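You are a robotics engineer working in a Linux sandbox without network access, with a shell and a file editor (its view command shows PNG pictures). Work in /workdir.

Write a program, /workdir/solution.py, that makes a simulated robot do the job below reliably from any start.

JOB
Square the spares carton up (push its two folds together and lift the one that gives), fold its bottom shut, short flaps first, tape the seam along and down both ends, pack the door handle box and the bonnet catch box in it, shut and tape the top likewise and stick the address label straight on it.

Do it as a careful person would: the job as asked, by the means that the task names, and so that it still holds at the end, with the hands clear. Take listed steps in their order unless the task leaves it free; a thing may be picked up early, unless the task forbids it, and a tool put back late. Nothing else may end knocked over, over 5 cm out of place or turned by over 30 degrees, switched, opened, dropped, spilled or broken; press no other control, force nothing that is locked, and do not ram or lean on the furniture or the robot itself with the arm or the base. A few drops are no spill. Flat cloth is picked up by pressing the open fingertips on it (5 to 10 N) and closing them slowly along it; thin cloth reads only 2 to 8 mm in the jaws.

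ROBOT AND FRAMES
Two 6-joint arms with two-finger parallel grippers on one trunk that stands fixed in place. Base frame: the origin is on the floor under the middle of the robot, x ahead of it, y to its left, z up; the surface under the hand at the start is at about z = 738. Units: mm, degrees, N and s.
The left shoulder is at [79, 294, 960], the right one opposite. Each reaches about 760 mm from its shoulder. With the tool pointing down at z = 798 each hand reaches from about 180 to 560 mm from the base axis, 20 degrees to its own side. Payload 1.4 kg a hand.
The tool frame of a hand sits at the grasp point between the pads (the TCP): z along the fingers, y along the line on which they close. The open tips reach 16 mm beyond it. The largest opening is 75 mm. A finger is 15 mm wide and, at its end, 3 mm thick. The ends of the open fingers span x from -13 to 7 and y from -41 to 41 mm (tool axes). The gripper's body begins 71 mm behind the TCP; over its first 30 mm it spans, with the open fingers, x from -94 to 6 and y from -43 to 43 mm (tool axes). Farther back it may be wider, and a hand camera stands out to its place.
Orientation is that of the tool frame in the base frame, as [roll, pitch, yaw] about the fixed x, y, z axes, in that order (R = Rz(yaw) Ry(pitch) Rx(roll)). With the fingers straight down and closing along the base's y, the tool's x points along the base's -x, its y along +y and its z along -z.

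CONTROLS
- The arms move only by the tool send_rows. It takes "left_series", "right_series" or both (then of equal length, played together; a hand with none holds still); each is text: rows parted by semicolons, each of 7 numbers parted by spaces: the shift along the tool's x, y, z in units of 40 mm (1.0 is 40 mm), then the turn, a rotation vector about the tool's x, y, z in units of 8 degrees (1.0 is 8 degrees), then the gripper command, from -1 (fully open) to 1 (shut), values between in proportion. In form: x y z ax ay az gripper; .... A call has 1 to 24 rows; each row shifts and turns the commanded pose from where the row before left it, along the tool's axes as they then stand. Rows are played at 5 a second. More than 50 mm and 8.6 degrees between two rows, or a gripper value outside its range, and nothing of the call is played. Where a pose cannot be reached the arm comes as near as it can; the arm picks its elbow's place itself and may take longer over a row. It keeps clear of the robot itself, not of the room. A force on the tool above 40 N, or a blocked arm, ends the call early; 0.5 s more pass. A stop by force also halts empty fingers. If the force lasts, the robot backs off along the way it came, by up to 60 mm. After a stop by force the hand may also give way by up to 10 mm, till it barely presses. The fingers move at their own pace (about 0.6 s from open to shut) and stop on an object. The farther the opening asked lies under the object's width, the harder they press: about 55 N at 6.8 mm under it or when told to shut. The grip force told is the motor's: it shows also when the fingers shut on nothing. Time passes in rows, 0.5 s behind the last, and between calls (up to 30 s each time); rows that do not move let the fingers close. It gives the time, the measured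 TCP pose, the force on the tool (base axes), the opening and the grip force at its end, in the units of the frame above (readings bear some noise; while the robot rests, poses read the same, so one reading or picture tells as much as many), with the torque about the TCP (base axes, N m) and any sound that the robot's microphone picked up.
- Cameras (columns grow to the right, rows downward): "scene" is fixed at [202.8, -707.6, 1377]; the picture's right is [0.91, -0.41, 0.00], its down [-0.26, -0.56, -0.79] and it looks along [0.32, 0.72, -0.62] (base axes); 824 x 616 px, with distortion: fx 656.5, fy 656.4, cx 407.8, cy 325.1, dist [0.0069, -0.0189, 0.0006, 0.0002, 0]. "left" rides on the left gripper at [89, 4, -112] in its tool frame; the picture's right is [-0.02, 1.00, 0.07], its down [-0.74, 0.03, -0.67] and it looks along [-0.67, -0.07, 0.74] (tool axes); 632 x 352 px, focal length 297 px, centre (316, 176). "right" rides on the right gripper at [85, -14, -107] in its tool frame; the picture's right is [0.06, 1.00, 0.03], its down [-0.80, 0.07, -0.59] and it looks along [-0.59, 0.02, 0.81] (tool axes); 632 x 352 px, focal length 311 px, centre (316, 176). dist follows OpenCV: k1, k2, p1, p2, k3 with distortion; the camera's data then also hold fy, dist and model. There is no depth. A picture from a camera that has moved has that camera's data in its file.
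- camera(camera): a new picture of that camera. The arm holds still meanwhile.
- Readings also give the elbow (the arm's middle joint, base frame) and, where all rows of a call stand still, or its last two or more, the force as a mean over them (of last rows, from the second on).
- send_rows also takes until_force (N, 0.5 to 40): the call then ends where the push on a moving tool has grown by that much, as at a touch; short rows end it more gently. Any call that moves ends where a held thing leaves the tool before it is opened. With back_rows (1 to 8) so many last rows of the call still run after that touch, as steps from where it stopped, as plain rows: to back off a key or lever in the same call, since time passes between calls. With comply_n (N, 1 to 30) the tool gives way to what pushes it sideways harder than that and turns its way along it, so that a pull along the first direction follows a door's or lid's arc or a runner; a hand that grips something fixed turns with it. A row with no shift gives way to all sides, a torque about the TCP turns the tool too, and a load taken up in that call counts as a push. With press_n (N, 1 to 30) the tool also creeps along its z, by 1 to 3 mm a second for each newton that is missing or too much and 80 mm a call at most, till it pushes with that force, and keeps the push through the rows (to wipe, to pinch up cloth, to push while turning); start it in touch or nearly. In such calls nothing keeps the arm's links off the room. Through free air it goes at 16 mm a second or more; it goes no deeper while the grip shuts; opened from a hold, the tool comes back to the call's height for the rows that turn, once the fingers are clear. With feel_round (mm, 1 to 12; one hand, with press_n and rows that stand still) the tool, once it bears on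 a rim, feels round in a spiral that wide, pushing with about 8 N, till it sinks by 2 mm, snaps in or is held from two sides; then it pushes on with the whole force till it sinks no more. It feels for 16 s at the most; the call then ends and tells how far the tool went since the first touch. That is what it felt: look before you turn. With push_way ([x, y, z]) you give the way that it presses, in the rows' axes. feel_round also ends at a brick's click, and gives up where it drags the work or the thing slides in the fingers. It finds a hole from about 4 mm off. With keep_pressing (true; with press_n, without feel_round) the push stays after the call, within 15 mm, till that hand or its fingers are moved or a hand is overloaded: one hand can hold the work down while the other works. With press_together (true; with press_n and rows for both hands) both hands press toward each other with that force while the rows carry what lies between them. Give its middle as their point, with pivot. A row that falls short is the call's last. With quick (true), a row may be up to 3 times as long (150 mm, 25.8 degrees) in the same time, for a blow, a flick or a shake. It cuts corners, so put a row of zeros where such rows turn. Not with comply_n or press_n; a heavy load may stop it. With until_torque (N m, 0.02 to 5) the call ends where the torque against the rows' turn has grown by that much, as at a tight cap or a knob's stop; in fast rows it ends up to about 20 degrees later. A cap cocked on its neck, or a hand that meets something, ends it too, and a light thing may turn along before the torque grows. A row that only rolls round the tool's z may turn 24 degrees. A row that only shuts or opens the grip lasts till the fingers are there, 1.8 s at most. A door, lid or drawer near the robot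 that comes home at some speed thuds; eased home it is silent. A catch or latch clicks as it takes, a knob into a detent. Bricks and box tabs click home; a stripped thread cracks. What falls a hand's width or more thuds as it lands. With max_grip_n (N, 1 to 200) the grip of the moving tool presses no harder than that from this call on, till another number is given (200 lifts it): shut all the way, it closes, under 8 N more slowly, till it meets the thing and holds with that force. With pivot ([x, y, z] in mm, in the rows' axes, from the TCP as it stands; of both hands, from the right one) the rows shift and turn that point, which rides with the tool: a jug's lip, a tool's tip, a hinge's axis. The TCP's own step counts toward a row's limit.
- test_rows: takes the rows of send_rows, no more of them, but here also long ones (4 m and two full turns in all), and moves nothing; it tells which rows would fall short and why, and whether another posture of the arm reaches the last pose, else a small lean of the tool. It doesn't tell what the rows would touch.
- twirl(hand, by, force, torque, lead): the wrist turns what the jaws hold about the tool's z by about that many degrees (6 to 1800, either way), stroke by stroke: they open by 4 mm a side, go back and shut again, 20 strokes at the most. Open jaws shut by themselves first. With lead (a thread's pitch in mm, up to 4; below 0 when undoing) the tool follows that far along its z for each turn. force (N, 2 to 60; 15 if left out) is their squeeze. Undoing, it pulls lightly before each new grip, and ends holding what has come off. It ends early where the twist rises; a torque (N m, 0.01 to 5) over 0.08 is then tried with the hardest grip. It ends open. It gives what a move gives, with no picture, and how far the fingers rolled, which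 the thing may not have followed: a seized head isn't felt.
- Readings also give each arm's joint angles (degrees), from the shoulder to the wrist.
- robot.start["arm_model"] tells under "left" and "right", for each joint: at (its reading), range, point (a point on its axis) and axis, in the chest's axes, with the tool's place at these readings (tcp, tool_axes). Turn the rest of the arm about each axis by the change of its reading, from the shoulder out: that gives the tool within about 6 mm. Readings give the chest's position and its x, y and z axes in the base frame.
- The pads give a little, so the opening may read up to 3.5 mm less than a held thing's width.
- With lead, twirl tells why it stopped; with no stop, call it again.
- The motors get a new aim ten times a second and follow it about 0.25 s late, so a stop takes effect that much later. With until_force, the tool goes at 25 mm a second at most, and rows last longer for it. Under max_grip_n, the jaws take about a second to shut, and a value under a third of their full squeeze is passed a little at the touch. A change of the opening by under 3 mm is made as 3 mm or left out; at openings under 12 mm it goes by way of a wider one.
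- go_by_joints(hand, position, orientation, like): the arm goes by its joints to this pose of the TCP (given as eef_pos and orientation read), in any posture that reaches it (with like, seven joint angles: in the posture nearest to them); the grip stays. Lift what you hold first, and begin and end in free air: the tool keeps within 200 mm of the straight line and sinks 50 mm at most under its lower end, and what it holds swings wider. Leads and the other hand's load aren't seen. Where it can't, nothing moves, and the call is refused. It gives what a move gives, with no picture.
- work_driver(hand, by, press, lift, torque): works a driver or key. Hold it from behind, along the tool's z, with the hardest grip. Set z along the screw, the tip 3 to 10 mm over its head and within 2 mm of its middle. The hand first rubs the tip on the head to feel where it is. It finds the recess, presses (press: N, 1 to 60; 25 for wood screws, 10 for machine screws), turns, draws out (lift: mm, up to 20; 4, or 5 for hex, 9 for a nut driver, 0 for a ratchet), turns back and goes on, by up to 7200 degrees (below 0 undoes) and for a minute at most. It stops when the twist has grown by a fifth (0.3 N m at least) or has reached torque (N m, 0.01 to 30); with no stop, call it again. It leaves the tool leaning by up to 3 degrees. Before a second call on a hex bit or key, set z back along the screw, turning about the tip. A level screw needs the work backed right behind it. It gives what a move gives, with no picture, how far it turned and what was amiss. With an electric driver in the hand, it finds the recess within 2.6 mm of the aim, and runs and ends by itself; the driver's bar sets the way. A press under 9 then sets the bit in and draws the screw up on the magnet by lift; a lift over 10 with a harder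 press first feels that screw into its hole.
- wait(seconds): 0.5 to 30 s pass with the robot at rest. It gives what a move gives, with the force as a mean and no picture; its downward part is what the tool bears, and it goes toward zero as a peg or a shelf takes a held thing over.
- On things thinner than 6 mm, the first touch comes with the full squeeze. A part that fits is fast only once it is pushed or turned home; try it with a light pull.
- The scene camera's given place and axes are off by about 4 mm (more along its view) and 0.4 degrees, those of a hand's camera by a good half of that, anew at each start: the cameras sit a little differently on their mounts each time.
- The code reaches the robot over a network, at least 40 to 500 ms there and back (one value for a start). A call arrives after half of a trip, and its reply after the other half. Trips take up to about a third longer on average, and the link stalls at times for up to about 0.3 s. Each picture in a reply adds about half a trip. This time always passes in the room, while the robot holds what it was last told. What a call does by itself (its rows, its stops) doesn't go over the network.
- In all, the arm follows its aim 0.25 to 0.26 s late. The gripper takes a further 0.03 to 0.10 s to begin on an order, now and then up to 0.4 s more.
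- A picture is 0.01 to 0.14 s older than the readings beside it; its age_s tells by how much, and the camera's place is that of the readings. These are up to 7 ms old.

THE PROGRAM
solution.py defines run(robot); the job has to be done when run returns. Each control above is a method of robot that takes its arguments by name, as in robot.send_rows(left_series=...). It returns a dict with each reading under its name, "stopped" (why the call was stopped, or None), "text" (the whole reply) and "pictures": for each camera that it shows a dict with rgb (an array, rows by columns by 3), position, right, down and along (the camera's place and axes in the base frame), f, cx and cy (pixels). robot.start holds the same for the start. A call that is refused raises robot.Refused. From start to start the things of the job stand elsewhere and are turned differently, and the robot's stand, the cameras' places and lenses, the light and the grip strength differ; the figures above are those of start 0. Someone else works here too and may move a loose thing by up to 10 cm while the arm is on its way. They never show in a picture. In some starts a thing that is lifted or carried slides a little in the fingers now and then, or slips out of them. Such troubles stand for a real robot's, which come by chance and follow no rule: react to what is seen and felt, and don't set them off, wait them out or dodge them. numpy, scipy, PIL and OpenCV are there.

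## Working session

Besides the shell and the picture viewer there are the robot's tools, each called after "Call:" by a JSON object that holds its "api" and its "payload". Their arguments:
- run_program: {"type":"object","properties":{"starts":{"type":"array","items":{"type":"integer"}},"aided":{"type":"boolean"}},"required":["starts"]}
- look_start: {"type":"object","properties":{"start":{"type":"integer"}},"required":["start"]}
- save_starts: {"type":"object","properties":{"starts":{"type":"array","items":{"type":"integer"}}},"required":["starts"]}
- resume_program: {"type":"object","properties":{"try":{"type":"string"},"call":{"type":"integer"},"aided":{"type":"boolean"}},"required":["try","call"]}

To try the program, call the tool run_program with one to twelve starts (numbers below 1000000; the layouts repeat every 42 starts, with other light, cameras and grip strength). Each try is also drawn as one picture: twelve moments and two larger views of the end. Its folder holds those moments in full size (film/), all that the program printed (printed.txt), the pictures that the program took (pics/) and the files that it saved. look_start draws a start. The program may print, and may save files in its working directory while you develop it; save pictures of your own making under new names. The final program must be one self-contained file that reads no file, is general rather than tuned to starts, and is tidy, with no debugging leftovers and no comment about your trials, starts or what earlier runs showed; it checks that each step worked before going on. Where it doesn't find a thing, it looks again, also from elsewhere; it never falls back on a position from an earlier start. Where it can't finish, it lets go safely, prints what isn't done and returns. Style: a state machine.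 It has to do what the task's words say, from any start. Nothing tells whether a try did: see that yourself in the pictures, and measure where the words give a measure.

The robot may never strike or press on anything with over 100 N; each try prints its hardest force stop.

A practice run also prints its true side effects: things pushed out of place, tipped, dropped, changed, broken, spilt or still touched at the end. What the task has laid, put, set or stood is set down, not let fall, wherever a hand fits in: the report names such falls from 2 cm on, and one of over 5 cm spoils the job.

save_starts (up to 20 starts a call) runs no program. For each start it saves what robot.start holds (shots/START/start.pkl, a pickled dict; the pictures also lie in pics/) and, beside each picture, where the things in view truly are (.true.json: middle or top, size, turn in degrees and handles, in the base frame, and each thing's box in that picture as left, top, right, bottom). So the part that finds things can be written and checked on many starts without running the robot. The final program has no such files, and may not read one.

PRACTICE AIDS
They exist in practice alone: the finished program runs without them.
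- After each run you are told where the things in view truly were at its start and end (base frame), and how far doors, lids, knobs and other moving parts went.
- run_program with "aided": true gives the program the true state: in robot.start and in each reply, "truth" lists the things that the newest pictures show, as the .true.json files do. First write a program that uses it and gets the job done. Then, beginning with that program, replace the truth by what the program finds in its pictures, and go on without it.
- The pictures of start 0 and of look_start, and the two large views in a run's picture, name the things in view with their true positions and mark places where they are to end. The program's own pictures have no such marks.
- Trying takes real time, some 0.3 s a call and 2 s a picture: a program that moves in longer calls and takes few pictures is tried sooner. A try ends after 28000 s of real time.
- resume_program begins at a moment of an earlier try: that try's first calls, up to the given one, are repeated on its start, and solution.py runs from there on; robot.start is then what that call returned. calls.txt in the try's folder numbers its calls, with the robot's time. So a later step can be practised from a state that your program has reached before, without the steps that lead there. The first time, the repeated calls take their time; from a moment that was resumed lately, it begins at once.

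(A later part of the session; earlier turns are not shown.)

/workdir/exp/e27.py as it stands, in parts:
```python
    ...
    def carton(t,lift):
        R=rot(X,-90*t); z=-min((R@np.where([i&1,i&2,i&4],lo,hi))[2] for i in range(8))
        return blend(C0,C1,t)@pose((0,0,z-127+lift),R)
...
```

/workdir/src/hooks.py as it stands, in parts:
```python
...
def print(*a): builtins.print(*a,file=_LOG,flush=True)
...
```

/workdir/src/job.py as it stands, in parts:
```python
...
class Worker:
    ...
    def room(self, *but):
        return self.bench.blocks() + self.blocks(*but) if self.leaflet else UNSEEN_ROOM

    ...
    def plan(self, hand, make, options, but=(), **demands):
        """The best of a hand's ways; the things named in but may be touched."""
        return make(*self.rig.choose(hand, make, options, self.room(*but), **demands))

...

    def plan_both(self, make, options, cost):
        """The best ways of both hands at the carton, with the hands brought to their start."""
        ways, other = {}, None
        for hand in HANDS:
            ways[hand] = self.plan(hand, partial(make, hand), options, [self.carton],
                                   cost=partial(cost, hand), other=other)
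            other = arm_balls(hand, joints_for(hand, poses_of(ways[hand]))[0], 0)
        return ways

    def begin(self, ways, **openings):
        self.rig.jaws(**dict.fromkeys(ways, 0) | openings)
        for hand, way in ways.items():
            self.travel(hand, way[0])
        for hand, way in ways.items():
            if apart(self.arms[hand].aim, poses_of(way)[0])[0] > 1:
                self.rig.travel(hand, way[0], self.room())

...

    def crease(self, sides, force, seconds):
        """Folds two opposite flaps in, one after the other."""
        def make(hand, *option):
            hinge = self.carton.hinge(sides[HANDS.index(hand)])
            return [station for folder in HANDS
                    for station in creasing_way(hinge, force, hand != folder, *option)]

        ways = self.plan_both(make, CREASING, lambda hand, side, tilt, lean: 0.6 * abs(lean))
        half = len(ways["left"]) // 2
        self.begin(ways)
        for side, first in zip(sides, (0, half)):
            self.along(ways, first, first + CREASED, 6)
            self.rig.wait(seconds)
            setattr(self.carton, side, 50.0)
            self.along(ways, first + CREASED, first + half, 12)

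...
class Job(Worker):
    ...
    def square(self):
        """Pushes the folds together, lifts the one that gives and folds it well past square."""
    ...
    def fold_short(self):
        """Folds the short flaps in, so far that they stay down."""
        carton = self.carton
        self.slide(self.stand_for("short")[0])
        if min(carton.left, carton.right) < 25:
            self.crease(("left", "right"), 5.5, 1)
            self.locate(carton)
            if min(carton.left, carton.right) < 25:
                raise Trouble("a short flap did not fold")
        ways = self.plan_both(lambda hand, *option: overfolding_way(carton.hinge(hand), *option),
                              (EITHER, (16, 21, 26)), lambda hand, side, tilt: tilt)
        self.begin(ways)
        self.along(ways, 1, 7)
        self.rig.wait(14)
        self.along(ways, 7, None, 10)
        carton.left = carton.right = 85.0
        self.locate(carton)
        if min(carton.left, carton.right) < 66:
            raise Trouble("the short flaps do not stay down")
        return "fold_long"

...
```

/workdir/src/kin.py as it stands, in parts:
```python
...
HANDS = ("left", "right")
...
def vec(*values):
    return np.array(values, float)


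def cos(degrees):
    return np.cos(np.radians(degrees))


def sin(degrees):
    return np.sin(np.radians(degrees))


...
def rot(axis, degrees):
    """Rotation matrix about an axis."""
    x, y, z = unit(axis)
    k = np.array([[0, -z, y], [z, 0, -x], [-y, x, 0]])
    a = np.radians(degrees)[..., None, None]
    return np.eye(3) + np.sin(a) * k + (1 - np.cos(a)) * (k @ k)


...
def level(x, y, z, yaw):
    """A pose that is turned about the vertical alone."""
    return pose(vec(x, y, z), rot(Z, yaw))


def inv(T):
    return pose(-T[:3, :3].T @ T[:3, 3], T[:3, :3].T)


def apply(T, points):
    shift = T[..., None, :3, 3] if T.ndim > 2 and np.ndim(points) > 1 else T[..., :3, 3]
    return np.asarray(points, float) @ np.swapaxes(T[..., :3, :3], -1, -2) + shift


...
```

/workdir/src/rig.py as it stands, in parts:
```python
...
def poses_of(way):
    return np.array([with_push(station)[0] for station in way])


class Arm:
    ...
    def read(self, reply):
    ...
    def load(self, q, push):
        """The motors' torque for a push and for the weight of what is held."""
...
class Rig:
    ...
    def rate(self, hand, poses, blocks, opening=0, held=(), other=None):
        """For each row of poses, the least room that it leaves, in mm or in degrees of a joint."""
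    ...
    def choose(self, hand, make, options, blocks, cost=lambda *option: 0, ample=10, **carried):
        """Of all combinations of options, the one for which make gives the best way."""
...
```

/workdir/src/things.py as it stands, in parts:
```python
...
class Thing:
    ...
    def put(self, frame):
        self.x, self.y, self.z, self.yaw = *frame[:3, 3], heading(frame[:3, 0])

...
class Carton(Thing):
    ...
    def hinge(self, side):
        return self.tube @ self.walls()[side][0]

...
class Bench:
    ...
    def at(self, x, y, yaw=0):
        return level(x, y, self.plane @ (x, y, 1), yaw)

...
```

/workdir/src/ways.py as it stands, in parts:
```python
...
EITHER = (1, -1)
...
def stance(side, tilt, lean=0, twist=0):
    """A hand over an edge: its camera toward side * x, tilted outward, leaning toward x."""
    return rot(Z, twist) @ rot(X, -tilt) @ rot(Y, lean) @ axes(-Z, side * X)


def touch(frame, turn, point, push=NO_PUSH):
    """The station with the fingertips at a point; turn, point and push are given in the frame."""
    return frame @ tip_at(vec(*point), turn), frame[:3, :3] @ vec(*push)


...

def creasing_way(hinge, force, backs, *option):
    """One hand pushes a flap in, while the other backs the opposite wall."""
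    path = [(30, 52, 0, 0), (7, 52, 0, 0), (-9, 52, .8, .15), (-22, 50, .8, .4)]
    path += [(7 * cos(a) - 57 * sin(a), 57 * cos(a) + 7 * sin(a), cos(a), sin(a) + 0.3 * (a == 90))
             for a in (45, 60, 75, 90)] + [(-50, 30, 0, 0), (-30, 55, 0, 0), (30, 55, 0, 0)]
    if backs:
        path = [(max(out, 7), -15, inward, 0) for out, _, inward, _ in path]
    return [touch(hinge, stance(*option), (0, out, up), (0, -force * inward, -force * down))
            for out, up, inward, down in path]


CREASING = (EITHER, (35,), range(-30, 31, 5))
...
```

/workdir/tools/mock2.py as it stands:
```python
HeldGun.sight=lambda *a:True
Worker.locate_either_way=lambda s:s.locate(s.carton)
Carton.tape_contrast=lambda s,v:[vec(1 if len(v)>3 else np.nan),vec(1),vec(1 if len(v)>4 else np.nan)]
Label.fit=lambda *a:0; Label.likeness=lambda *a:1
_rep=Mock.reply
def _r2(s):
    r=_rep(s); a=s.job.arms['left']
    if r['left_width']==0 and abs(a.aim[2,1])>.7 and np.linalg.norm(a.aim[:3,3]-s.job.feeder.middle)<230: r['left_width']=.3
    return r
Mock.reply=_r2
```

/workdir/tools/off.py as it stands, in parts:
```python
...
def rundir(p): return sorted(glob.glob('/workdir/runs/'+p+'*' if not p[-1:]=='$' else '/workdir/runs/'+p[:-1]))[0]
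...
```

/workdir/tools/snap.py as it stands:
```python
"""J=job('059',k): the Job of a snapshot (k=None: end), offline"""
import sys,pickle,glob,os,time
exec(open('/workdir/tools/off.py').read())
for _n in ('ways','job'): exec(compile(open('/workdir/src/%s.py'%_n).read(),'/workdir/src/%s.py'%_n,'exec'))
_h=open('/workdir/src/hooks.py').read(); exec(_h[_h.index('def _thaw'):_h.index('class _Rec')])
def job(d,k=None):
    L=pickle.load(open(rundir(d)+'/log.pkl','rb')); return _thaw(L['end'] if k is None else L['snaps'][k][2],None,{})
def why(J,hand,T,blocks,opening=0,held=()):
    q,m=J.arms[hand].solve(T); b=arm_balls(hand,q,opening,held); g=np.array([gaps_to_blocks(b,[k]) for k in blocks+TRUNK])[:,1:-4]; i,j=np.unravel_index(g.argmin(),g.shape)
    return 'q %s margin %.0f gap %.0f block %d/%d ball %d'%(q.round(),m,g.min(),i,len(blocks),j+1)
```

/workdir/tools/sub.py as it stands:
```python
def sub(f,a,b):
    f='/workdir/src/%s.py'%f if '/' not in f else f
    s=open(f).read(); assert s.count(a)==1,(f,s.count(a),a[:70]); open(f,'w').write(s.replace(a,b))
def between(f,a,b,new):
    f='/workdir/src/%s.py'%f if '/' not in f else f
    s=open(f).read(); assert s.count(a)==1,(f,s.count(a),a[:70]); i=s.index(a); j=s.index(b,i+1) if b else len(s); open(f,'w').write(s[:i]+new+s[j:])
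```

Call:
{"api": "run_program", "payload": {"starts": [0,3,5,12], "aided": true}}

```text
start 0: the program ran to its end; ended at 2132 s after 923 calls; force stops 0; side effects: none; picture: runs/061_start0/film.png
truly, at the start (base frame, mm): spares carton middle [431.0, -83.0, 740.0], turned -82.0 degrees; door handle box middle [443.0, 151.0, 756.0], turned 150.0 degrees; spares carton inside top [387.0, -89.0, 817.0], turned -82.0 degrees; bonnet catch box middle [332.0, 216.0, 757.0], turned -171.0 degrees; address label middle [599.0, 128.0, 813.0], turned -85.0 degrees; spares carton left bottom flap middle [343.0, -64.0, 746.0], turned to 0.0 degrees (shut 90.0, open 0.0); spares carton front bottom flap middle [343.0, -95.0, 740.0], turned to 0.0 degrees (shut 90.0, open 0.0); spares carton left wall middle [427.0, -53.0, 746.0], turned to 2.0 degrees (shut 90.0, open 0.0); spares carton back bottom flap middle [363.0, -243.0, 749.0], turned to 0.0 degrees (shut 90.0, open 0.0); spares carton back wall middle [452.0, -231.0, 749.0], turned to 178.0 degrees (shut 90.0, open 0.0); spares carton left top flap middle [511.0, -41.0, 746.0], turned to 0.0 degrees (shut 90.0, open 0.0); spares carton right bottom flap middle [371.0, -272.0, 742.0], turned to -0.0 degrees (shut 90.0, open 0.0); spares carton front top flap middle [519.0, -70.0, 740.0], turned to 0.0 degrees (shut 90.0, open 0.0); spares carton right wall middle [456.0, -261.0, 742.0], turned to 2.0 degrees (shut 90.0, open 0.0); spares carton back top flap middle [540.0, -219.0, 749.0], turned to 0.0 degrees (shut 90.0, open 0.0); spares carton right top flap middle [540.0, -249.0, 742.0], turned to -0.0 degrees (shut 90.0, open 0.0)
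truly, at the end (base frame, mm): spares carton middle [471.0, -63.0, 790.0], turned -44.0 degrees; address label middle [441.0, -93.0, 843.0], turned -136.0 degrees; spares carton back top flap middle [393.0, -149.0, 841.0], turned to 90.2 degrees (shut 90.0, open 0.0); spares carton back wall middle [367.0, -176.0, 791.0], turned to 91.7 degrees (shut 90.0, open 0.0); spares carton left top flap middle [370.0, -71.0, 837.0], turned to 90.0 degrees (shut 90.0, open 0.0); spares carton right top flap middle [467.0, -168.0, 837.0], turned to 90.0 degrees (shut 90.0, open 0.0); spares carton left wall middle [342.0, -45.0, 790.0], turned to 88.3 degrees (shut 90.0, open 0.0); spares carton front top flap middle [444.0, -90.0, 841.0], turned to 90.3 degrees (shut 90.0, open 0.0); spares carton back bottom flap middle [393.0, -149.0, 740.0], turned to 90.0 degrees (shut 90.0, open 0.0); spares carton right wall middle [495.0, -194.0, 790.0], turned to 88.3 degrees (shut 90.0, open 0.0)
truly, parts that move: spares carton left bottom flap turns from 90 (shut) to 0 (open) degrees: 0 at the start, 0 to 148.3 on the way, 89.8 at the end; spares carton front bottom flap turns from 90 (shut) to 0 (open) degrees: 0 at the start, -14.4 to 90.3 on the way, 90 at the end; spares carton left wall turns from 90 (shut) to 0 (open) degrees: 2 at the start, 2 to 135 on the way, 88.3 at the end; spares carton back bottom flap turns from 90 (shut) to 0 (open) degrees: 0 at the start, -18.7 to 90.4 on the way, 90 at the end; spares carton back wall turns from 90 (shut) to 0 (open) degrees: 178 at the start, 45 to 178 on the way, 91.7 at the end; spares carton left top flap turns from 90 (shut) to 0 (open) degrees: 0 at the start, -3.6 to 148.6 on the way, 90 at the end; spares carton right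 bottom flap turns from 90 (shut) to 0 (open) degrees: -0 at the start, -0 to 150.8 on the way, 89.7 at the end; spares carton front top flap turns from 90 (shut) to 0 (open) degrees: 0 at the start, -2.9 to 90.3 on the way, 90.3 at the end

start 3: the program ran to its end; ended at 313 s after 206 calls; force stops 0; side effects: none; picture: runs/061_start3/film.png
truly, at the start (base frame, mm): spares carton middle [381.0, -39.0, 739.0], turned -112.0 degrees; door handle box middle [287.0, 253.0, 756.0], turned 96.0 degrees; spares carton inside top [340.0, -22.0, 816.0], turned -112.0 degrees; bonnet catch box middle [206.0, 245.0, 757.0], turned 88.0 degrees; address label middle [490.0, 152.0, 812.0], turned -86.0 degrees; spares carton front bottom flap middle [299.0, -6.0, 739.0], turned to 0.0 degrees (shut 90.0, open 0.0); spares carton left bottom flap middle [313.0, 21.0, 745.0], turned to 0.0 degrees (shut 90.0, open 0.0); spares carton back bottom flap middle [243.0, -145.0, 748.0], turned to 0.0 degrees (shut 90.0, open 0.0); spares carton left wall middle [392.0, -11.0, 745.0], turned to 2.0 degrees (shut 90.0, open 0.0); spares carton right bottom flap middle [236.0, -175.0, 742.0], turned to -0.0 degrees (shut 90.0, open 0.0); spares carton back wall middle [326.0, -178.0, 748.0], turned to 178.0 degrees (shut 90.0, open 0.0); label feeder middle [516.0, 154.0, 775.0], turned -86.0 degrees; spares carton right wall middle [314.0, -206.0, 742.0], turned to 2.0 degrees (shut 90.0, open 0.0); spares carton left top flap middle [471.0, -42.0, 745.0], turned to 0.0 degrees (shut 90.0, open 0.0); spares carton front top flap middle [464.0, -72.0, 739.0], turned to 0.0 degrees (shut 90.0, open 0.0); spares carton back top flap middle [408.0,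 -211.0, 748.0], turned to 0.0 degrees (shut 90.0, open 0.0)
truly, at the end (base frame, mm): door handle box middle [287.0, 253.0, 756.0], turned 96.0 degrees; spares carton inside top [340.0, -22.0, 816.0], turned -112.0 degrees; bonnet catch box middle [206.0, 245.0, 757.0], turned 88.0 degrees; address label middle [490.0, 152.0, 812.0], turned -86.0 degrees; spares carton back wall middle [326.0, -178.0, 748.0], turned to 178.0 degrees (shut 90.0, open 0.0); spares carton left bottom flap middle [313.0, 21.0, 745.0], turned to 0.0 degrees (shut 90.0, open 0.0); spares carton front bottom flap middle [299.0, -6.0, 739.0], turned to 0.0 degrees (shut 90.0, open 0.0); spares carton back bottom flap middle [243.0, -145.0, 748.0], turned to 0.0 degrees (shut 90.0, open 0.0); spares carton right wall middle [314.0, -206.0, 742.0], turned to 2.0 degrees (shut 90.0, open 0.0); spares carton left wall middle [392.0, -11.0, 745.0], turned to 2.0 degrees (shut 90.0, open 0.0); spares carton right bottom flap middle [236.0, -175.0, 742.0], turned to -0.0 degrees (shut 90.0, open 0.0); spares carton back top flap middle [408.0, -211.0, 748.0], turned to 0.0 degrees (shut 90.0, open 0.0); spares carton right top flap middle [393.0, -238.0, 742.0], turned to -0.0 degrees (shut 90.0, open 0.0); spares carton left top flap middle [471.0, -42.0, 745.0], turned to 0.0 degrees (shut 90.0, open 0.0); spares carton front top flap middle [464.0, -72.0, 739.0], turned to 0.0 degrees (shut 90.0, open 0.0); label feeder middle [516.0, 154.0, 775.0], turned -86.0 degrees
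truly, parts that move: spares carton front bottom flap turns from 90 (shut) to 0 (open) degrees: 0 at the start, 0 to 0 on the way, 0 at the end; spares carton left bottom flap turns from 90 (shut) to 0 (open) degrees: 0 at the start, 0 to 0 on the way, 0 at the end; spares carton back bottom flap turns from 90 (shut) to 0 (open) degrees: 0 at the start, 0 to 0 on the way, 0 at the end; spares carton left wall turns from 90 (shut) to 0 (open) degrees: 2 at the start, 2 to 2 on the way, 2 at the end; spares carton right bottom flap turns from 90 (shut) to 0 (open) degrees: -0 at the start, -0 to -0 on the way, -0 at the end; spares carton back wall turns from 90 (shut) to 0 (open) degrees: 178 at the start, 178 to 178 on the way, 178 at the end; spares carton right wall turns from 90 (shut) to 0 (open) degrees: 2 at the start, 2 to 2 on the way, 2 at the end; spares carton left top flap turns from 90 (shut) to 0 (open) degrees: 0 at the start, 0 to 0 on the way, 0 at the end

start 5: the program ran to its end; ended at 943 s after 520 calls; force stops 0; side effects: none; picture: runs/061_start5/film.png
truly, at the start (base frame, mm): spares carton middle [501.0, -174.0, 742.0], turned -65.0 degrees; door handle box middle [384.0, 77.0, 757.0], turned 174.0 degrees; spares carton inside top [461.0, -192.0, 819.0], turned -65.0 degrees; bonnet catch box middle [334.0, 220.0, 758.0], turned 84.0 degrees; address label middle [542.0, 123.0, 816.0], turned -60.0 degrees; spares carton left bottom flap middle [412.0, -181.0, 749.0], turned to 0.0 degrees (shut 90.0, open 0.0); spares carton front bottom flap middle [421.0, -210.0, 742.0], turned to 0.0 degrees (shut 90.0, open 0.0); spares carton left wall middle [489.0, -146.0, 749.0], turned to 2.0 degrees (shut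 90.0, open 0.0); spares carton back bottom flap middle [483.0, -347.0, 751.0], turned to 0.0 degrees (shut 90.0, open 0.0); spares carton right bottom flap middle [499.0, -373.0, 745.0], turned to -0.0 degrees (shut 90.0, open 0.0); spares carton back wall middle [564.0, -310.0, 751.0], turned to 178.0 degrees (shut 90.0, open 0.0); spares carton left top flap middle [566.0, -111.0, 749.0], turned to 0.0 degrees (shut 90.0, open 0.0); spares carton front top flap middle [582.0, -137.0, 742.0], turned to 0.0 degrees (shut 90.0, open 0.0); label feeder middle [565.0, 136.0, 778.0], turned -60.0 degrees; spares carton back top flap middle [645.0, -273.0, 751.0], turned to 0.0 degrees (shut 90.0, open 0.0); blue tape gun middle [560.0, -498.0, 769.0], turned 24.0 degrees
truly, at the end (base frame, mm): spares carton middle [301.0, -111.0, 867.0], turned -42.0 degrees; door handle box middle [373.0, 140.0, 757.0], turned -160.0 degrees; spares carton inside top [352.0, -54.0, 912.0], turned -42.0 degrees; bonnet catch box middle [334.0, 220.0, 758.0], turned 84.0 degrees; address label middle [542.0, 123.0, 816.0], turned -60.0 degrees; spares carton front bottom flap middle [300.0, -112.0, 956.0], turned to -1.4 degrees (shut 90.0, open 0.0); spares carton left bottom flap middle [292.0, -8.0, 952.0], turned to 5.4 degrees (shut 90.0, open 0.0); spares carton right bottom flap middle [448.0, -147.0, 952.0], turned to 1.4 degrees (shut 90.0, open 0.0); spares carton back bottom flap middle [440.0, -39.0, 956.0], turned to -5.7 degrees (shut 90.0, open 0.0); spares carton left wall middle [290.0, -5.0, 867.0], turned to 67.8 degrees (shut 90.0, open 0.0); spares carton right wall middle [449.0, -148.0, 867.0], turned to 67.8 degrees (shut 90.0, open 0.0); spares carton back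 wall middle [438.0, -42.0, 867.0], turned to 112.2 degrees (shut 90.0, open 0.0); spares carton front top flap middle [301.0, -111.0, 778.0], turned to -0.1 degrees (shut 90.0, open 0.0); spares carton left top flap middle [290.0, -5.0, 782.0], turned to 0.0 degrees (shut 90.0, open 0.0); spares carton right top flap middle [448.0, -148.0, 782.0], turned to -0.0 degrees (shut 90.0, open 0.0); spares carton back top flap middle [438.0, -42.0, 778.0], turned to 0.5 degrees (shut 90.0, open 0.0)
truly, parts that move: spares carton left bottom flap turns from 90 (shut) to 0 (open) degrees: 0 at the start, 0 to 5.8 on the way, 5.4 at the end; spares carton front bottom flap turns from 90 (shut) to 0 (open) degrees: 0 at the start, -1.6 to 0.4 on the way, -1.4 at the end; spares carton left wall turns from 90 (shut) to 0 (open) degrees: 2 at the start, 2 to 135 on the way, 67.8 at the end; spares carton back bottom flap turns from 90 (shut) to 0 (open) degrees: 0 at the start, -18.5 to 0.5 on the way, -5.7 at the end; spares carton right bottom flap turns from 90 (shut) to 0 (open) degrees: -0 at the start, -0.1 to 3.5 on the way, 1.4 at the end; spares carton back wall turns from 90 (shut) to 0 (open) degrees: 178 at the start, 45 to 178 on the way, 112.2 at the end; spares carton left top flap turns from 90 (shut) to 0 (open) degrees: 0 at the start, 0 to 0.1 on the way, 0 at the end; spares carton front top flap turns from 90 (shut) to 0 (open) degrees: 0 at the start, -2 to 1.6 on the way, -0.1 at the end

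start 12: the program ran to its end; ended at 324 s after 267 calls; force stops 0; side effects: none; picture: runs/061_start12/film.png
truly, at the start (base frame, mm): spares carton middle [335.0, -171.0, 744.0], turned -123.0 degrees; door handle box middle [697.0, 36.0, 762.0], turned -107.0 degrees; spares carton inside top [298.0, -147.0, 821.0], turned -123.0 degrees; bonnet catch box middle [459.0, 1.0, 763.0], turned 107.0 degrees; address label middle [679.0, -119.0, 818.0], turned -146.0 degrees; spares carton left wall middle [352.0, -146.0, 751.0], turned to 2.0 degrees (shut 90.0, open 0.0); spares carton left top flap middle [423.0, -193.0, 751.0], turned to 0.0 degrees (shut 90.0, open 0.0); spares carton front top flap middle [410.0, -220.0, 744.0], turned to 0.0 degrees (shut 90.0, open 0.0); spares carton back wall middle [253.0, -296.0, 753.0], turned to 178.0 degrees (shut 90.0, open 0.0); spares carton left bottom flap middle [281.0, -99.0, 751.0], turned to 0.0 degrees (shut 90.0, open 0.0); spares carton front bottom flap middle [261.0, -122.0, 744.0], turned to 0.0 degrees (shut 90.0, open 0.0); spares carton back top flap middle [327.0, -345.0, 753.0], turned to 0.0 degrees (shut 90.0, open 0.0); spares carton back bottom flap middle [179.0, -247.0, 753.0], turned to 0.0 degrees (shut 90.0, open 0.0); spares carton right top flap middle [307.0, -368.0, 747.0], turned to -0.0 degrees (shut 90.0, open 0.0); blue tape gun middle [188.0, -523.0, 771.0], turned -12.0 degrees; label feeder middle [693.0, -141.0, 780.0], turned -146.0 degrees
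truly, at the end (base frame, mm): door handle box middle [697.0, 36.0, 762.0], turned -107.0 degrees; spares carton inside top [298.0, -147.0, 821.0], turned -123.0 degrees; bonnet catch box middle [507.0, 79.0, 763.0], turned 120.0 degrees; address label middle [679.0, -119.0, 818.0], turned -146.0 degrees; spares carton back bottom flap middle [179.0, -247.0, 753.0], turned to 0.0 degrees (shut 90.0, open 0.0); spares carton back wall middle [253.0, -296.0, 753.0], turned to 178.0 degrees (shut 90.0, open 0.0); spares carton left bottom flap middle [281.0, -99.0, 751.0], turned to 0.0 degrees (shut 90.0, open 0.0); spares carton front bottom flap middle [261.0, -122.0, 744.0], turned to 0.0 degrees (shut 90.0, open 0.0); spares carton left wall middle [352.0, -146.0, 751.0], turned to 2.0 degrees (shut 90.0, open 0.0); spares carton back top flap middle [327.0, -345.0, 753.0], turned to 0.0 degrees (shut 90.0, open 0.0); spares carton right top flap middle [307.0, -368.0, 747.0], turned to -0.0 degrees (shut 90.0, open 0.0); spares carton left top flap middle [423.0, -193.0, 751.0], turned to 0.0 degrees (shut 90.0, open 0.0); spares carton front top flap middle [410.0, -220.0, 744.0], turned to 0.0 degrees (shut 90.0, open 0.0); blue tape gun middle [188.0, -523.0, 771.0], turned -12.0 degrees
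truly, parts that move: spares carton left wall turns from 90 (shut) to 0 (open) degrees: 2 at the start, 2 to 2 on the way, 2 at the end; spares carton left top flap turns from 90 (shut) to 0 (open) degrees: 0 at the start, 0 to 0 on the way, 0 at the end; spares carton front top flap turns from 90 (shut) to 0 (open) degrees: 0 at the start, 0 to 0 on the way, 0 at the end; spares carton back wall turns from 90 (shut) to 0 (open) degrees: 178 at the start, 178 to 178 on the way, 178 at the end; spares carton left bottom flap turns from 90 (shut) to 0 (open) degrees: 0 at the start, 0 to 0 on the way, 0 at the end; spares carton front bottom flap turns from 90 (shut) to 0 (open) degrees: 0 at the start, 0 to 0 on the way, 0 at the end; spares carton back top flap turns from 90 (shut) to 0 (open) degrees: 0 at the start, 0 to 0 on the way, 0 at the end; spares carton back bottom flap turns from 90 (shut) to 0 (open) degrees: 0 at the start, 0 to 0 on the way, 0 at the end
```

```bash
cd /workdir; python3 s.py
```

```text
== 061_start0 29:clear t2118 snaps 1099 1891 1892
  [5:fold_short t404] see carton #59 (351 -78 -37) err [-12 3 0] -0.6 skew 72/69 rblf -9/1 -9/-5 15/6 3/-1 0.89
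  [5:fold_short t404] fold_short: a short flap did not fold
  [6:recover t456] see carton #62 (352 -78 -38) err [-11 2 0] -0.8 skew 71/69 rblf -6/1 -9/-5 12/6 3/-1 0.89
  [7:fold_short t481] fold_short: a short flap did not fold
  tape #108 [17. nan nan nan nan] top min 75 nan 0 [70. nan nan nan nan]
  tape #162 [17. 20. 21. 23. nan] top min 79 nan 0 [41. 23. nan nan nan]
  label #167 at [-3. 33.] yaw -1.4 like 0.81
  The carton is packed, taped and labelled.
== 061_start12 11:recover t324 snaps
  [2:lay_out t191] lay_out: the right hand has no room for that
  [4:lay_out t248] lay_out: the right hand has no room for that
  [6:lay_out t271] lay_out: the right hand has no room for that
  [8:lay_out t294] lay_out: the right hand has no room for that
  [10:lay_out t315] lay_out: the right hand has no room for that
  Not done: square the carton; fold the bottom; tape the bottom; pack the door handle box; pack the bonnet catch box; fold the top; tape the top; stick 
== 061_start3 11:recover t313 snaps
  [2:lay_out t224] lay_out: there is no room to square the carton
  [4:lay_out t245] lay_out: there is no room to square the carton
  [6:lay_out t265] lay_out: there is no room to square the carton
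  [8:lay_out t285] lay_out: there is no room to square the carton
  [10:lay_out t307] lay_out: there is no room to square the carton
  Not done: square the carton; fold the bottom; tape the bottom; pack the door handle box; pack the bonnet catch box; fold the top; tape the top; stick 
== 061_start5 17:recover t942 snaps
  [1:survey t4] survey: the right hand finds no free way
  [10:fold_short t567] fold_short: a short flap did not fold
  [12:fold_short t663] fold_short: a short flap did not fold
  [14:fold_short t762] fold_short: a short flap did not fold
  [16:fold_short t863] fold_short: a short flap did not fold
  Not done: fold the bottom; tape the bottom; pack the door handle box; pack the bonnet catch box; fold the top; tape the top; stick the label on straig
```

```bash
cd /workdir; f(){ grep -v "changed by as much\|heard: rip$" runs/061_start$1/out.txt | tr -s ' ' | cut -c1-130 | sed -n "$2"; }; f 0 3,32p; f 5 2,42p; f 3 3,4p; f 12 3,12p
```

```text
 gauge [-7.3 23.3 -9.8] [-0.3 0. 3.8] worst [3.6 2.3 0.3]
 bench [179.8 389.9 728.9] 3 cart (438 -135 -79) tape (554 -520 -15) addr (605 162 -81) leaf (845 -67 -89) door (424 173 153) bonn
2 lay_out t275 cpu32
 see carton #50 (438 -136 -79) err [-3 -1 0] -1.1 skew 2/2 rblf 0/-0 0/0 0/0 0/0 0.95
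3 square t291 cpu32
 see carton #53 (431 -54 -87) err [-2 4 0] -1.2 skew 89/92 rblf 0/-0 -9/0 0/0 -9/1 0.98
4 stand_up t354 cpu35
 see carton #56 (377 -72 -71) err [-2 -1 0] -0.2 skew 88/88 rblf -3/-0 -9/-4 0/0 3/1 0.81
 see carton #56 (378 -70 -72) err [ -1 1 -48] -1.5 skew 89/88 rblf 0/-0 -9/-4 0/0 -9/1 0.38 NOT FOUND
5 fold_short t404 cpu45
 see carton #59 (351 -78 -37) err [-12 3 0] -0.6 skew 72/69 rblf -9/1 -9/-5 15/6 3/-1 0.89
fold_short: a short flap did not fold
6 recover t456 cpu48
 see carton #62 (352 -78 -38) err [-11 2 0] -0.8 skew 71/69 rblf -6/1 -9/-5 12/6 3/-1 0.89
 see carton #62 (373 -43 -46) err [ 10 37 -49] -9.0 skew 93/69 rblf 111/1 -18/-5 0/6 18/-1 0.86
7 fold_short t481 cpu55
 see carton #65 (383 -63 -72) err [-5 6 0] -0.9 skew 87/86 rblf -6/1 -6/-5 12/6 3/-1 0.89
 see carton #68 (359 -66 -39) err [-7 4 0] 0.0 skew 70/68 rblf -9/1 -6/-5 12/6 0/-1 0.92
fold_short: a short flap did not fold
8 recover t573 cpu63
 see carton #71 (359 -66 -39) err [-7 4 0] 0.0 skew 70/68 rblf -9/1 -6/-5 12/6 0/-1 0.92
 see carton #71 (381 -30 -48) err [ 15 40 -49] -9.4 skew 94/68 rblf 18/1 -18/-5 -12/6 15/-1 0.81
9 fold_short t598 cpu70
 see carton #74 (378 -65 -74) err [-6 4 0] -0.6 skew 91/92 rblf 3/1 -9/-5 12/6 3/-1 0.88
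 see carton #77 (375 -63 -74) err [-5 0 0] -0.6 skew 88/88 rblf 51/55 -12/-6 42/41 3/-1 0.81
 see carton #80 (375 -62 -74) err [-4 1 0] -0.7 skew 87/87 rblf 90/96 -9/-6 90/95 3/-1 0.82
10 fold_long t736 cpu84
 see carton #83 (389 -70 -39) err [-3 0 0] -0.1 skew 87/87 rblf 84/92 -9/-6 81/89 0/-1 0.89
 see carton #86 (387 -77 -38) err [-3 1 0] -0.4 skew 87/88 rblf 84/92 33/33 81/89 0/-1 0.77
 see carton #89 (397 -79 -38) err [-1 -1 0] -0.4 skew 88/87 rblf 87/91 54/53 90/90 54/53 0.80
1 survey t4 cpu0
survey: the right hand finds no free way
2 recover t67 cpu6
3 survey t75 cpu6
 gauge [-13.5 3.9 -7.6] [ 0.1 -0.1 0.8] worst [3.1 4.4 0.7]
 bench [231.5 346.8 732.4] 7 cart (518 -239 -66) tape (555 -489 25) addr (548 138 -60) leaf (794 -62 -86) door (369 78 174) bonn (
4 lay_out t298 cpu52
 see door h #67 (367 76 176) err [-1 -4 -1] 1.3 0.44
 see door h #68 (370 77 175) err [ 1 -2 -1] -0.3 0.43
 see door h #68 (370 77 174) err [ 1 -3 -1] -0.5 0.43
 see carton #71 (517 -239 -65) err [-4 -2 -1] -0.6 skew 2/2 rblf 0/-0 0/0 0/0 0/0 0.97
 see carton #74 (435 -219 -78) err [-3 0 0] -0.9 skew 2/2 rblf 0/-0 0/0 0/0 0/0 0.98
5 lay_out t379 cpu64
 see carton #77 (434 -220 -78) err [-4 0 0] -0.5 skew 2/2 rblf 0/-0 0/0 0/0 0/0 0.98
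 see carton #80 (421 -217 -82) err [-4 0 0] -0.5 skew 2/2 rblf 0/-0 0/0 0/0 0/0 0.98
6 lay_out t416 cpu68
 see carton #83 (421 -217 -82) err [-4 0 0] -0.4 skew 2/2 rblf 0/-0 0/0 0/0 0/0 0.98
 see carton #86 (414 -216 -86) err [-4 0 0] -0.3 skew 2/2 rblf 0/-0 0/0 0/0 0/0 0.99
7 lay_out t452 cpu71
 see carton #89 (414 -215 -86) err [-4 1 0] -0.5 skew 2/2 rblf 0/-0 0/0 0/0 0/0 0.99
8 square t461 cpu72
 see carton #92 (410 -130 -87) err [-1 1 0] -0.8 skew 91/92 rblf 0/-0 -3/0 0/0 0/0 0.96
9 stand_up t522 cpu75
 see carton #95 (403 -82 -56) err [1 1 0] -0.5 skew 89/89 rblf -3/-0 -3/-4 0/0 0/0 0.94
 see carton #95 (447 -55 -56) err [ 45 29 -48] -0.0 skew 89/89 rblf 6/-0 -15/-4 -9/0 -3/0 0.88
10 fold_short t567 cpu82
 see carton #98 (379 -70 -72) err [2 0 0] -0.7 skew 86/87 rblf 0/-0 -3/-4 0/0 0/0 0.95
 see carton #101 (366 -78 -41) err [0 2 1] -0.6 skew 73/72 rblf -3/1 -3/-5 9/5 0/-1 0.94
fold_short: a short flap did not fold
11 recover t640 cpu89
 see carton #104 (366 -80 -41) err [0 0 1] -0.6 skew 73/72 rblf -3/1 -6/-5 6/5 0/-1 0.94
 see carton #104 (383 -56 -51) err [ 16 24 -48] -10.1 skew 93/72 rblf -12/1 -18/-5 3/5 24/-1 0.85
12 fold_short t663 cpu96
 see carton #107 (380 -69 -73) err [1 1 0] -0.4 skew 87/87 rblf 0/1 -6/-5 6/5 0/-1 0.94
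 see carton #110 (360 -76 -42) err [0 1 1] -0.8 skew 72/71 rblf -3/2 -6/-5 9/6 0/-1 0.95
fold_short: a short flap did not fold
13 recover t742 cpu103
 see carton #113 (359 -77 -42) err [-1 1 1] -0.9 skew 71/71 rblf 0/2 -6/-5 9/6 0/-1 0.95
 see carton #113 (376 -54 -52) err [ 16 24 -48] -11.1 skew 94/71 rblf 108/2 -18/-5 3/6 24/-1 0.85
14 fold_short t762 cpu108
 see carton #116 (379 -68 -73) err [1 2 0] -0.9 skew 87/88 rblf 0/2 -6/-5 9/6 0/-1 0.94
 gauge [-5.7 13.3 -5.5] [-0.2 -0.3 2.3] worst [2.7 6.5 1.6]
 bench [ 89.4 377.6 730.9] 1 cart (350 -97 -110) tape (378 -454 44) addr (504 169 -84) leaf (695 -13 -87) door (271 264 98) bonn (
 gauge [-4.2 1.8 -8.2] [-0.6 0.4 0.7] worst [5. 1.5 0.9]
 bench [548.9 280.8 735.6] -42 cart (286 -233 -123) tape (193 -523 -13) addr (686 -138 -145) leaf (693 -457 -142) door (693 39 -10
2 lay_out t191 cpu26
 see bonnet #48 (452 3 107) err [-1 0 0] -0.2 0.45
 see bonnet #49 (449 3 107) err [-4 0 0] -0.8 0.49
 see bonnet #49 (450 3 106) err [-3 0 0] -1.4 0.47
 see carton #52 (286 -233 -124) err [-5 1 -1] -1.0 skew 2/2 rblf 0/nan 0/0 0/0 0/0 0.98
lay_out: the right hand has no room for that
3 recover t233 cpu31
 see carton #55 (286 -233 -123) err [-5 1 -1] -0.6 skew 2/2 rblf 0/nan 0/0 0/0 0/0 0.99
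```

```bash
cd /workdir && cat >> tools/snap.py <<'E'
def trace(d,k,t0,t1,frame='frame'):
    """tips in the carton frame of snapshot k, with true wall/flap angles"""
    J=job(d,k); L=pickle.load(open(rundir(d)+'/log.pkl','rb')); C=getattr(J.carton,frame) if isinstance(frame,str) else frame
    for n,kw,r in L['calls']:
        H=[h for h in HANDS if h+'_series' in kw]
        if t0<=r.get('clock',0)<=t1 and H:
            for h in H: J.arms[h].read(r)
            print(r['clock'],*['%s%d %s F%s'%(h[0],kw[h+'_series'].count(';')+1,apply(inv(C)@J.arms[h].place,J.arms[h].point).round().astype(int),(vec(*r[h+'_force'])@C[:3,:3]).round().astype(int)) for h in H],' '.join('%s%.0f'%(''.join(w[0] for w in t['name'].split()[2:4]),t['now']) for t in r.get('truth') or [] if 'now' in t and abs(t['now'])>2 and 'back wall' not in t['name'] and 'right wall' not in t['name']),r.get('heard') or '')
E
python3 - <<'E'
exec(open('/workdir/tools/snap.py').read())
trace('061_start5',10,595,632,level(379,-70,732,-72))
print(); trace('061_start0',5,404,445)
print(); trace('061_start0',9,635,675,level(378,-65,729,-74))
J=job('061_start5',10); J.carton.put(level(379,-70,732,-72))
def make(hand,*o):
    return [s for f in HANDS for s in creasing_way(J.carton.hinge(hand),5.5,hand!=f,*o)]
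for h in HANDS: print(J.rig.choose(h,partial(make,h),CREASING,J.room(J.carton),cost=lambda s,t,l:.6*abs(l)))
E
```

```text
600.5 l24 [-139   -3  219] F[0 1 0] lw87 bb-4 
601.5 l1 [-135    1  226] F[-1  1  0] lw87 bb-4 
604.5 r10 [134  -7 160] F[0 1 1] lw87 bb-4 
609.8 l23 [-62  -7 180] F[-2  0 10] r23 [111  -4 160] F[2 1 0] lb5 lw50 bb-5 
614.7 l12 [-132    3  229] F[1 1 0] r12 [133  -6 161] F[ 0 -1 -1] lb6 lw67 bb-5 
620.3 l24 [-101    4  167] F[-2  1  1] r24 [ 66  -5 215] F[ 1 -2 -1] rb3 lb5 lw50 bb-5 
623.0 l10 [-111    1  160] F[0 0 1] r10 [ 56  -2 176] F[3 0 7] lw48 lb5 bb-5 bt2 
627.9 l12 [-133    2  160] F[1 2 0] r12 [134  -6 231] F[-1 -2  0] lw70 lb5 bb-5 
629.7 l5 [-78 -27 317] F[-1  0  0] lb5 bb-5 lw71 

405.9 l1 [-68 -23 312] F[0 0 0] r1 [ 39 -59 323] F[0 0 1] bb-4 lw88 
411.6 l22 [-135   -2  225] F[1 1 0] lw88 bb-4 
415.0 r11 [133  -1 161] F[-1 -1  0] lw88 bb-4 
420.7 l23 [-65  -7 181] F[-5 -1 10] r23 [111  -1 160] F[0 0 1] lb6 lw50 bb-5 fb-2 
426.2 l13 [-135   -1  228] F[1 1 0] r13 [132  -1 160] F[-2 -1 -1] lb6 lw66 bb-5 
432.1 l24 [-101    2  170] F[ 0  0 -1] r24 [ 65  -1 217] F[1 1 0] rb4 lb6 lw49 bb-5 fb-2 
435.1 l10 [-112   -2  161] F[-2 -1  0] r10 [ 57  -2 173] F[ 2 -1  7] lw48 lb6 bb-5 
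440.5 l12 [-134    0  160] F[-1  1  0] r12 [132  -1 230] F[0 0 0] lw67 lb6 bb-5 
443.1 l8 [-78 -31 308] F[0 0 0] lb6 bb-5 lw69 

636.6 l1 [-63 -32 306] F[-1  0  0] r1 [ 50 -58 321] F[ 1  0 -1] lb6 bb-5 lw92 
642.6 l24 [-138   -3  218] F[ 0 -1 -2] lb6 lw92 bb-5 
643.7 l1 [-136   -1  224] F[ 0 -1  0] lb6 lw92 bb-5 
646.9 r10 [135  -1 160] F[ 0  0 -1] lb6 lw92 bb-5 
652.5 l23 [-55  11 191] F[-6 -2 14] r23 [114   2 159] F[1 0 0] lb75 lw92 bb-5 bt6 
658.0 l13 [-134   -1  227] F[0 0 0] r13 [135  -1 159] F[0 0 0] lb41 lw90 bb-6 
663.8 l24 [-110    2  161] F[-4 -1  1] r24 [ 78  -2 216] F[5 1 2] rb36 lw87 lb41 bb-6 
666.8 l10 [-113    1  160] F[1 1 0] r10 [ 57  -2 169] F[1 1 5] rb100 lw88 lb41 bb-6 
672.4 l13 [-134    2  158] F[0 1 0] r13 [135  -2 229] F[-1 -1  0] lw88 lb41 rb55 bb-6 
674.7 l6 [-78 -40 301] F[1 0 0] rb55 lb41 bb-6 lw88 
(-1, 35, 0)
(1, 35, 10)
```

```bash
cd /workdir && python3 - <<'E'
exec(open('/workdir/tools/sub.py').read())
between('ways','def creasing_way','CREASED','''def creasing_way(hinge, force, backs, side, tilt, lean, roll):
    """One hand pushes a flap in, while the other backs the opposite wall. Rolled by 90 degrees,
    an open hand bears on it with both tips, which keeps the tube square."""
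    path = [(30, 52, 0, 0), (7, 52, 0, 0), (-9, 52, .8, .15), (-22, 50, .8, .4)]
    path += [(7 * cos(a) - 57 * sin(a), 57 * cos(a) + 7 * sin(a), cos(a), sin(a) + 0.3 * (a == 90))
             for a in (45, 60, 75, 90)] + [(-50, 30, 0, 0), (-30, 55, 0, 0), (30, 55, 0, 0)]
    if backs:
        path = [(max(out, 7), -15, inward, 0) for out, _, inward, _ in path]
    return [touch(hinge, stance(side, tilt, lean) @ rot(Z, roll), (0, out + 5 * sin(roll), up),
                  (0, -force * inward, -force * down)) for out, up, inward, down in path]


CREASING = (EITHER, (35,), range(-30, 31, 5), (0,))
CREASING_OPEN = ((1,), (26, 32), (0,), (90,))
''')
sub('job','''    def plan_both(self, make, options, cost):
        """The best ways of both hands at the carton, with the hands brought to their start."""
        ways, other = {}, None
        for hand in HANDS:
            ways[hand] = self.plan(hand, partial(make, hand), options, [self.carton],''','''    def plan_both(self, make, options, cost, right_options=None):
        """The best ways of both hands at the carton."""
        ways, other = {}, None
        for hand, options in zip(HANDS, (options, right_options or options)):
            ways[hand] = self.plan(hand, partial(make, hand), options, [self.carton],''')
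sub('job','def crease(self, sides, force, seconds):','def crease(self, sides, force, seconds, opening=0):')
sub('job','''        ways = self.plan_both(make, CREASING, lambda hand, side, tilt, lean: 0.6 * abs(lean))
        half = len(ways["left"]) // 2
        self.begin(ways)''','''        ways = self.plan_both(make, CREASING, lambda hand, side, tilt, lean, roll: 0.6 * abs(lean),
                              CREASING_OPEN if opening else None)
        half = len(ways["left"]) // 2
        self.begin(ways, right=opening)''')
sub('job','''            self.crease(("left", "right"), 5.5, 1)''','''            carton.skew = 90.0
            self.crease(("left", "right"), 5.5, 1, 70)''')
exec(open('/workdir/tools/snap.py').read())
J=job('061_start5',10); c=J.carton; c.skew=90
for low in (0,90):
  c.lower=low
  for p in ((379,-70,-72),(410,-110,-72)):
    c.put(J.bench.at(*p))
    for t in (20,26,32):
        w=creasing_way(c.hinge('right'),5,True,1,t,0,90)+creasing_way(c.hinge('right'),5,False,1,t,0,90)
        c.right=0; a=why(J,'right',w[1][0],J.room(),70); c.right=90
        print(low,p,t,J.rig.rate('right',np.array([poses_of(w)]),J.room(c),70),a,'|',why(J,'right',w[18][0],J.room(),70))
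E
python3 tools/mock.py 3,12 s=square
```

```text
0 (379, -70, -72) 20 [4.9] q [ 3. 30. 90. 66. 19. 74.] margin 22 gap 20 block 3/24 ball 24 | q [13. 25. 91. 66. 20. 85.] margin 22 gap 23 block 12/24 ball 23
0 (379, -70, -72) 26 [3.3] q [ 1. 32. 89. 67. 25. 71.] margin 21 gap 26 block 3/24 ball 23 | q [10. 27. 92. 65. 26. 82.] margin 23 gap 21 block 3/24 ball 25
0 (379, -70, -72) 32 [1.3] q [-1. 35. 87. 69. 30. 68.] margin 19 gap 32 block 3/24 ball 23 | q [ 8. 29. 92. 66. 31. 79.] margin 22 gap 16 block 3/24 ball 26
0 (410, -110, -72) 20 [-2.5] q [-2. 37. 78. 72. 19. 68.] margin 16 gap 20 block 3/24 ball 24 | q [ 6. 31. 82. 71. 20. 78.] margin 17 gap 23 block 12/24 ball 23
0 (410, -110, -72) 26 [-5.3] q [-4. 40. 75. 75. 24. 65.] margin 13 gap 26 block 3/24 ball 23 | q [ 4. 33. 82. 72. 25. 75.] margin 16 gap 21 block 3/24 ball 26
0 (410, -110, -72) 32 [-8.6] q [-6. 43. 73. 78. 29. 62.] margin 10 gap 32 block 3/24 ball 24 | q [ 2. 36. 81. 73. 31. 71.] margin 15 gap 16 block 3/24 ball 25
90 (379, -70, -72) 20 [20.4] q [ 3. 36. 98. 52. 19. 74.] margin 36 gap 20 block 3/24 ball 24 | q [ 13.  31. 100.  51.  20.  85.] margin 30 gap 23 block 12/24 ball 23
90 (379, -70, -72) 26 [18.5] q [ 1. 39. 96. 54. 25. 71.] margin 34 gap 26 block 3/24 ball 23 | q [ 10.  32. 100.  51.  26.  82.] margin 33 gap 21 block 3/24 ball 25
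90 (379, -70, -72) 32 [16.1] q [-1. 42. 94. 56. 30. 68.] margin 32 gap 32 block 3/24 ball 23 | q [  8.  35. 100.  51.  31.  79.] margin 36 gap 16 block 3/24 ball 25
90 (410, -110, -72) 20 [13.6] q [-2. 42. 86. 59. 19. 68.] margin 29 gap 20 block 3/24 ball 24 | q [ 6. 36. 92. 57. 20. 78.] margin 31 gap 23 block 12/24 ball 23
90 (410, -110, -72) 26 [10.6] q [-4. 46. 83. 62. 24. 65.] margin 26 gap 26 block 3/24 ball 23 | q [ 4. 38. 91. 58. 25. 75.] margin 30 gap 21 block 3/24 ball 25
90 (410, -110, -72) 32 [7.] q [-6. 49. 80. 65. 29. 62.] margin 23 gap 32 block 3/24 ball 24 | q [ 2. 41. 89. 60. 31. 71.] margin 28 gap 16 block 3/24 ball 25
3 FAIL lay_out 1 Trouble('there is no room to square the carton') lay_out:439
12 FAIL lay_out 1 NoRoom('the right hand has no room for that') lay_out:454 plan_both:104 plan:93 choose:275
```

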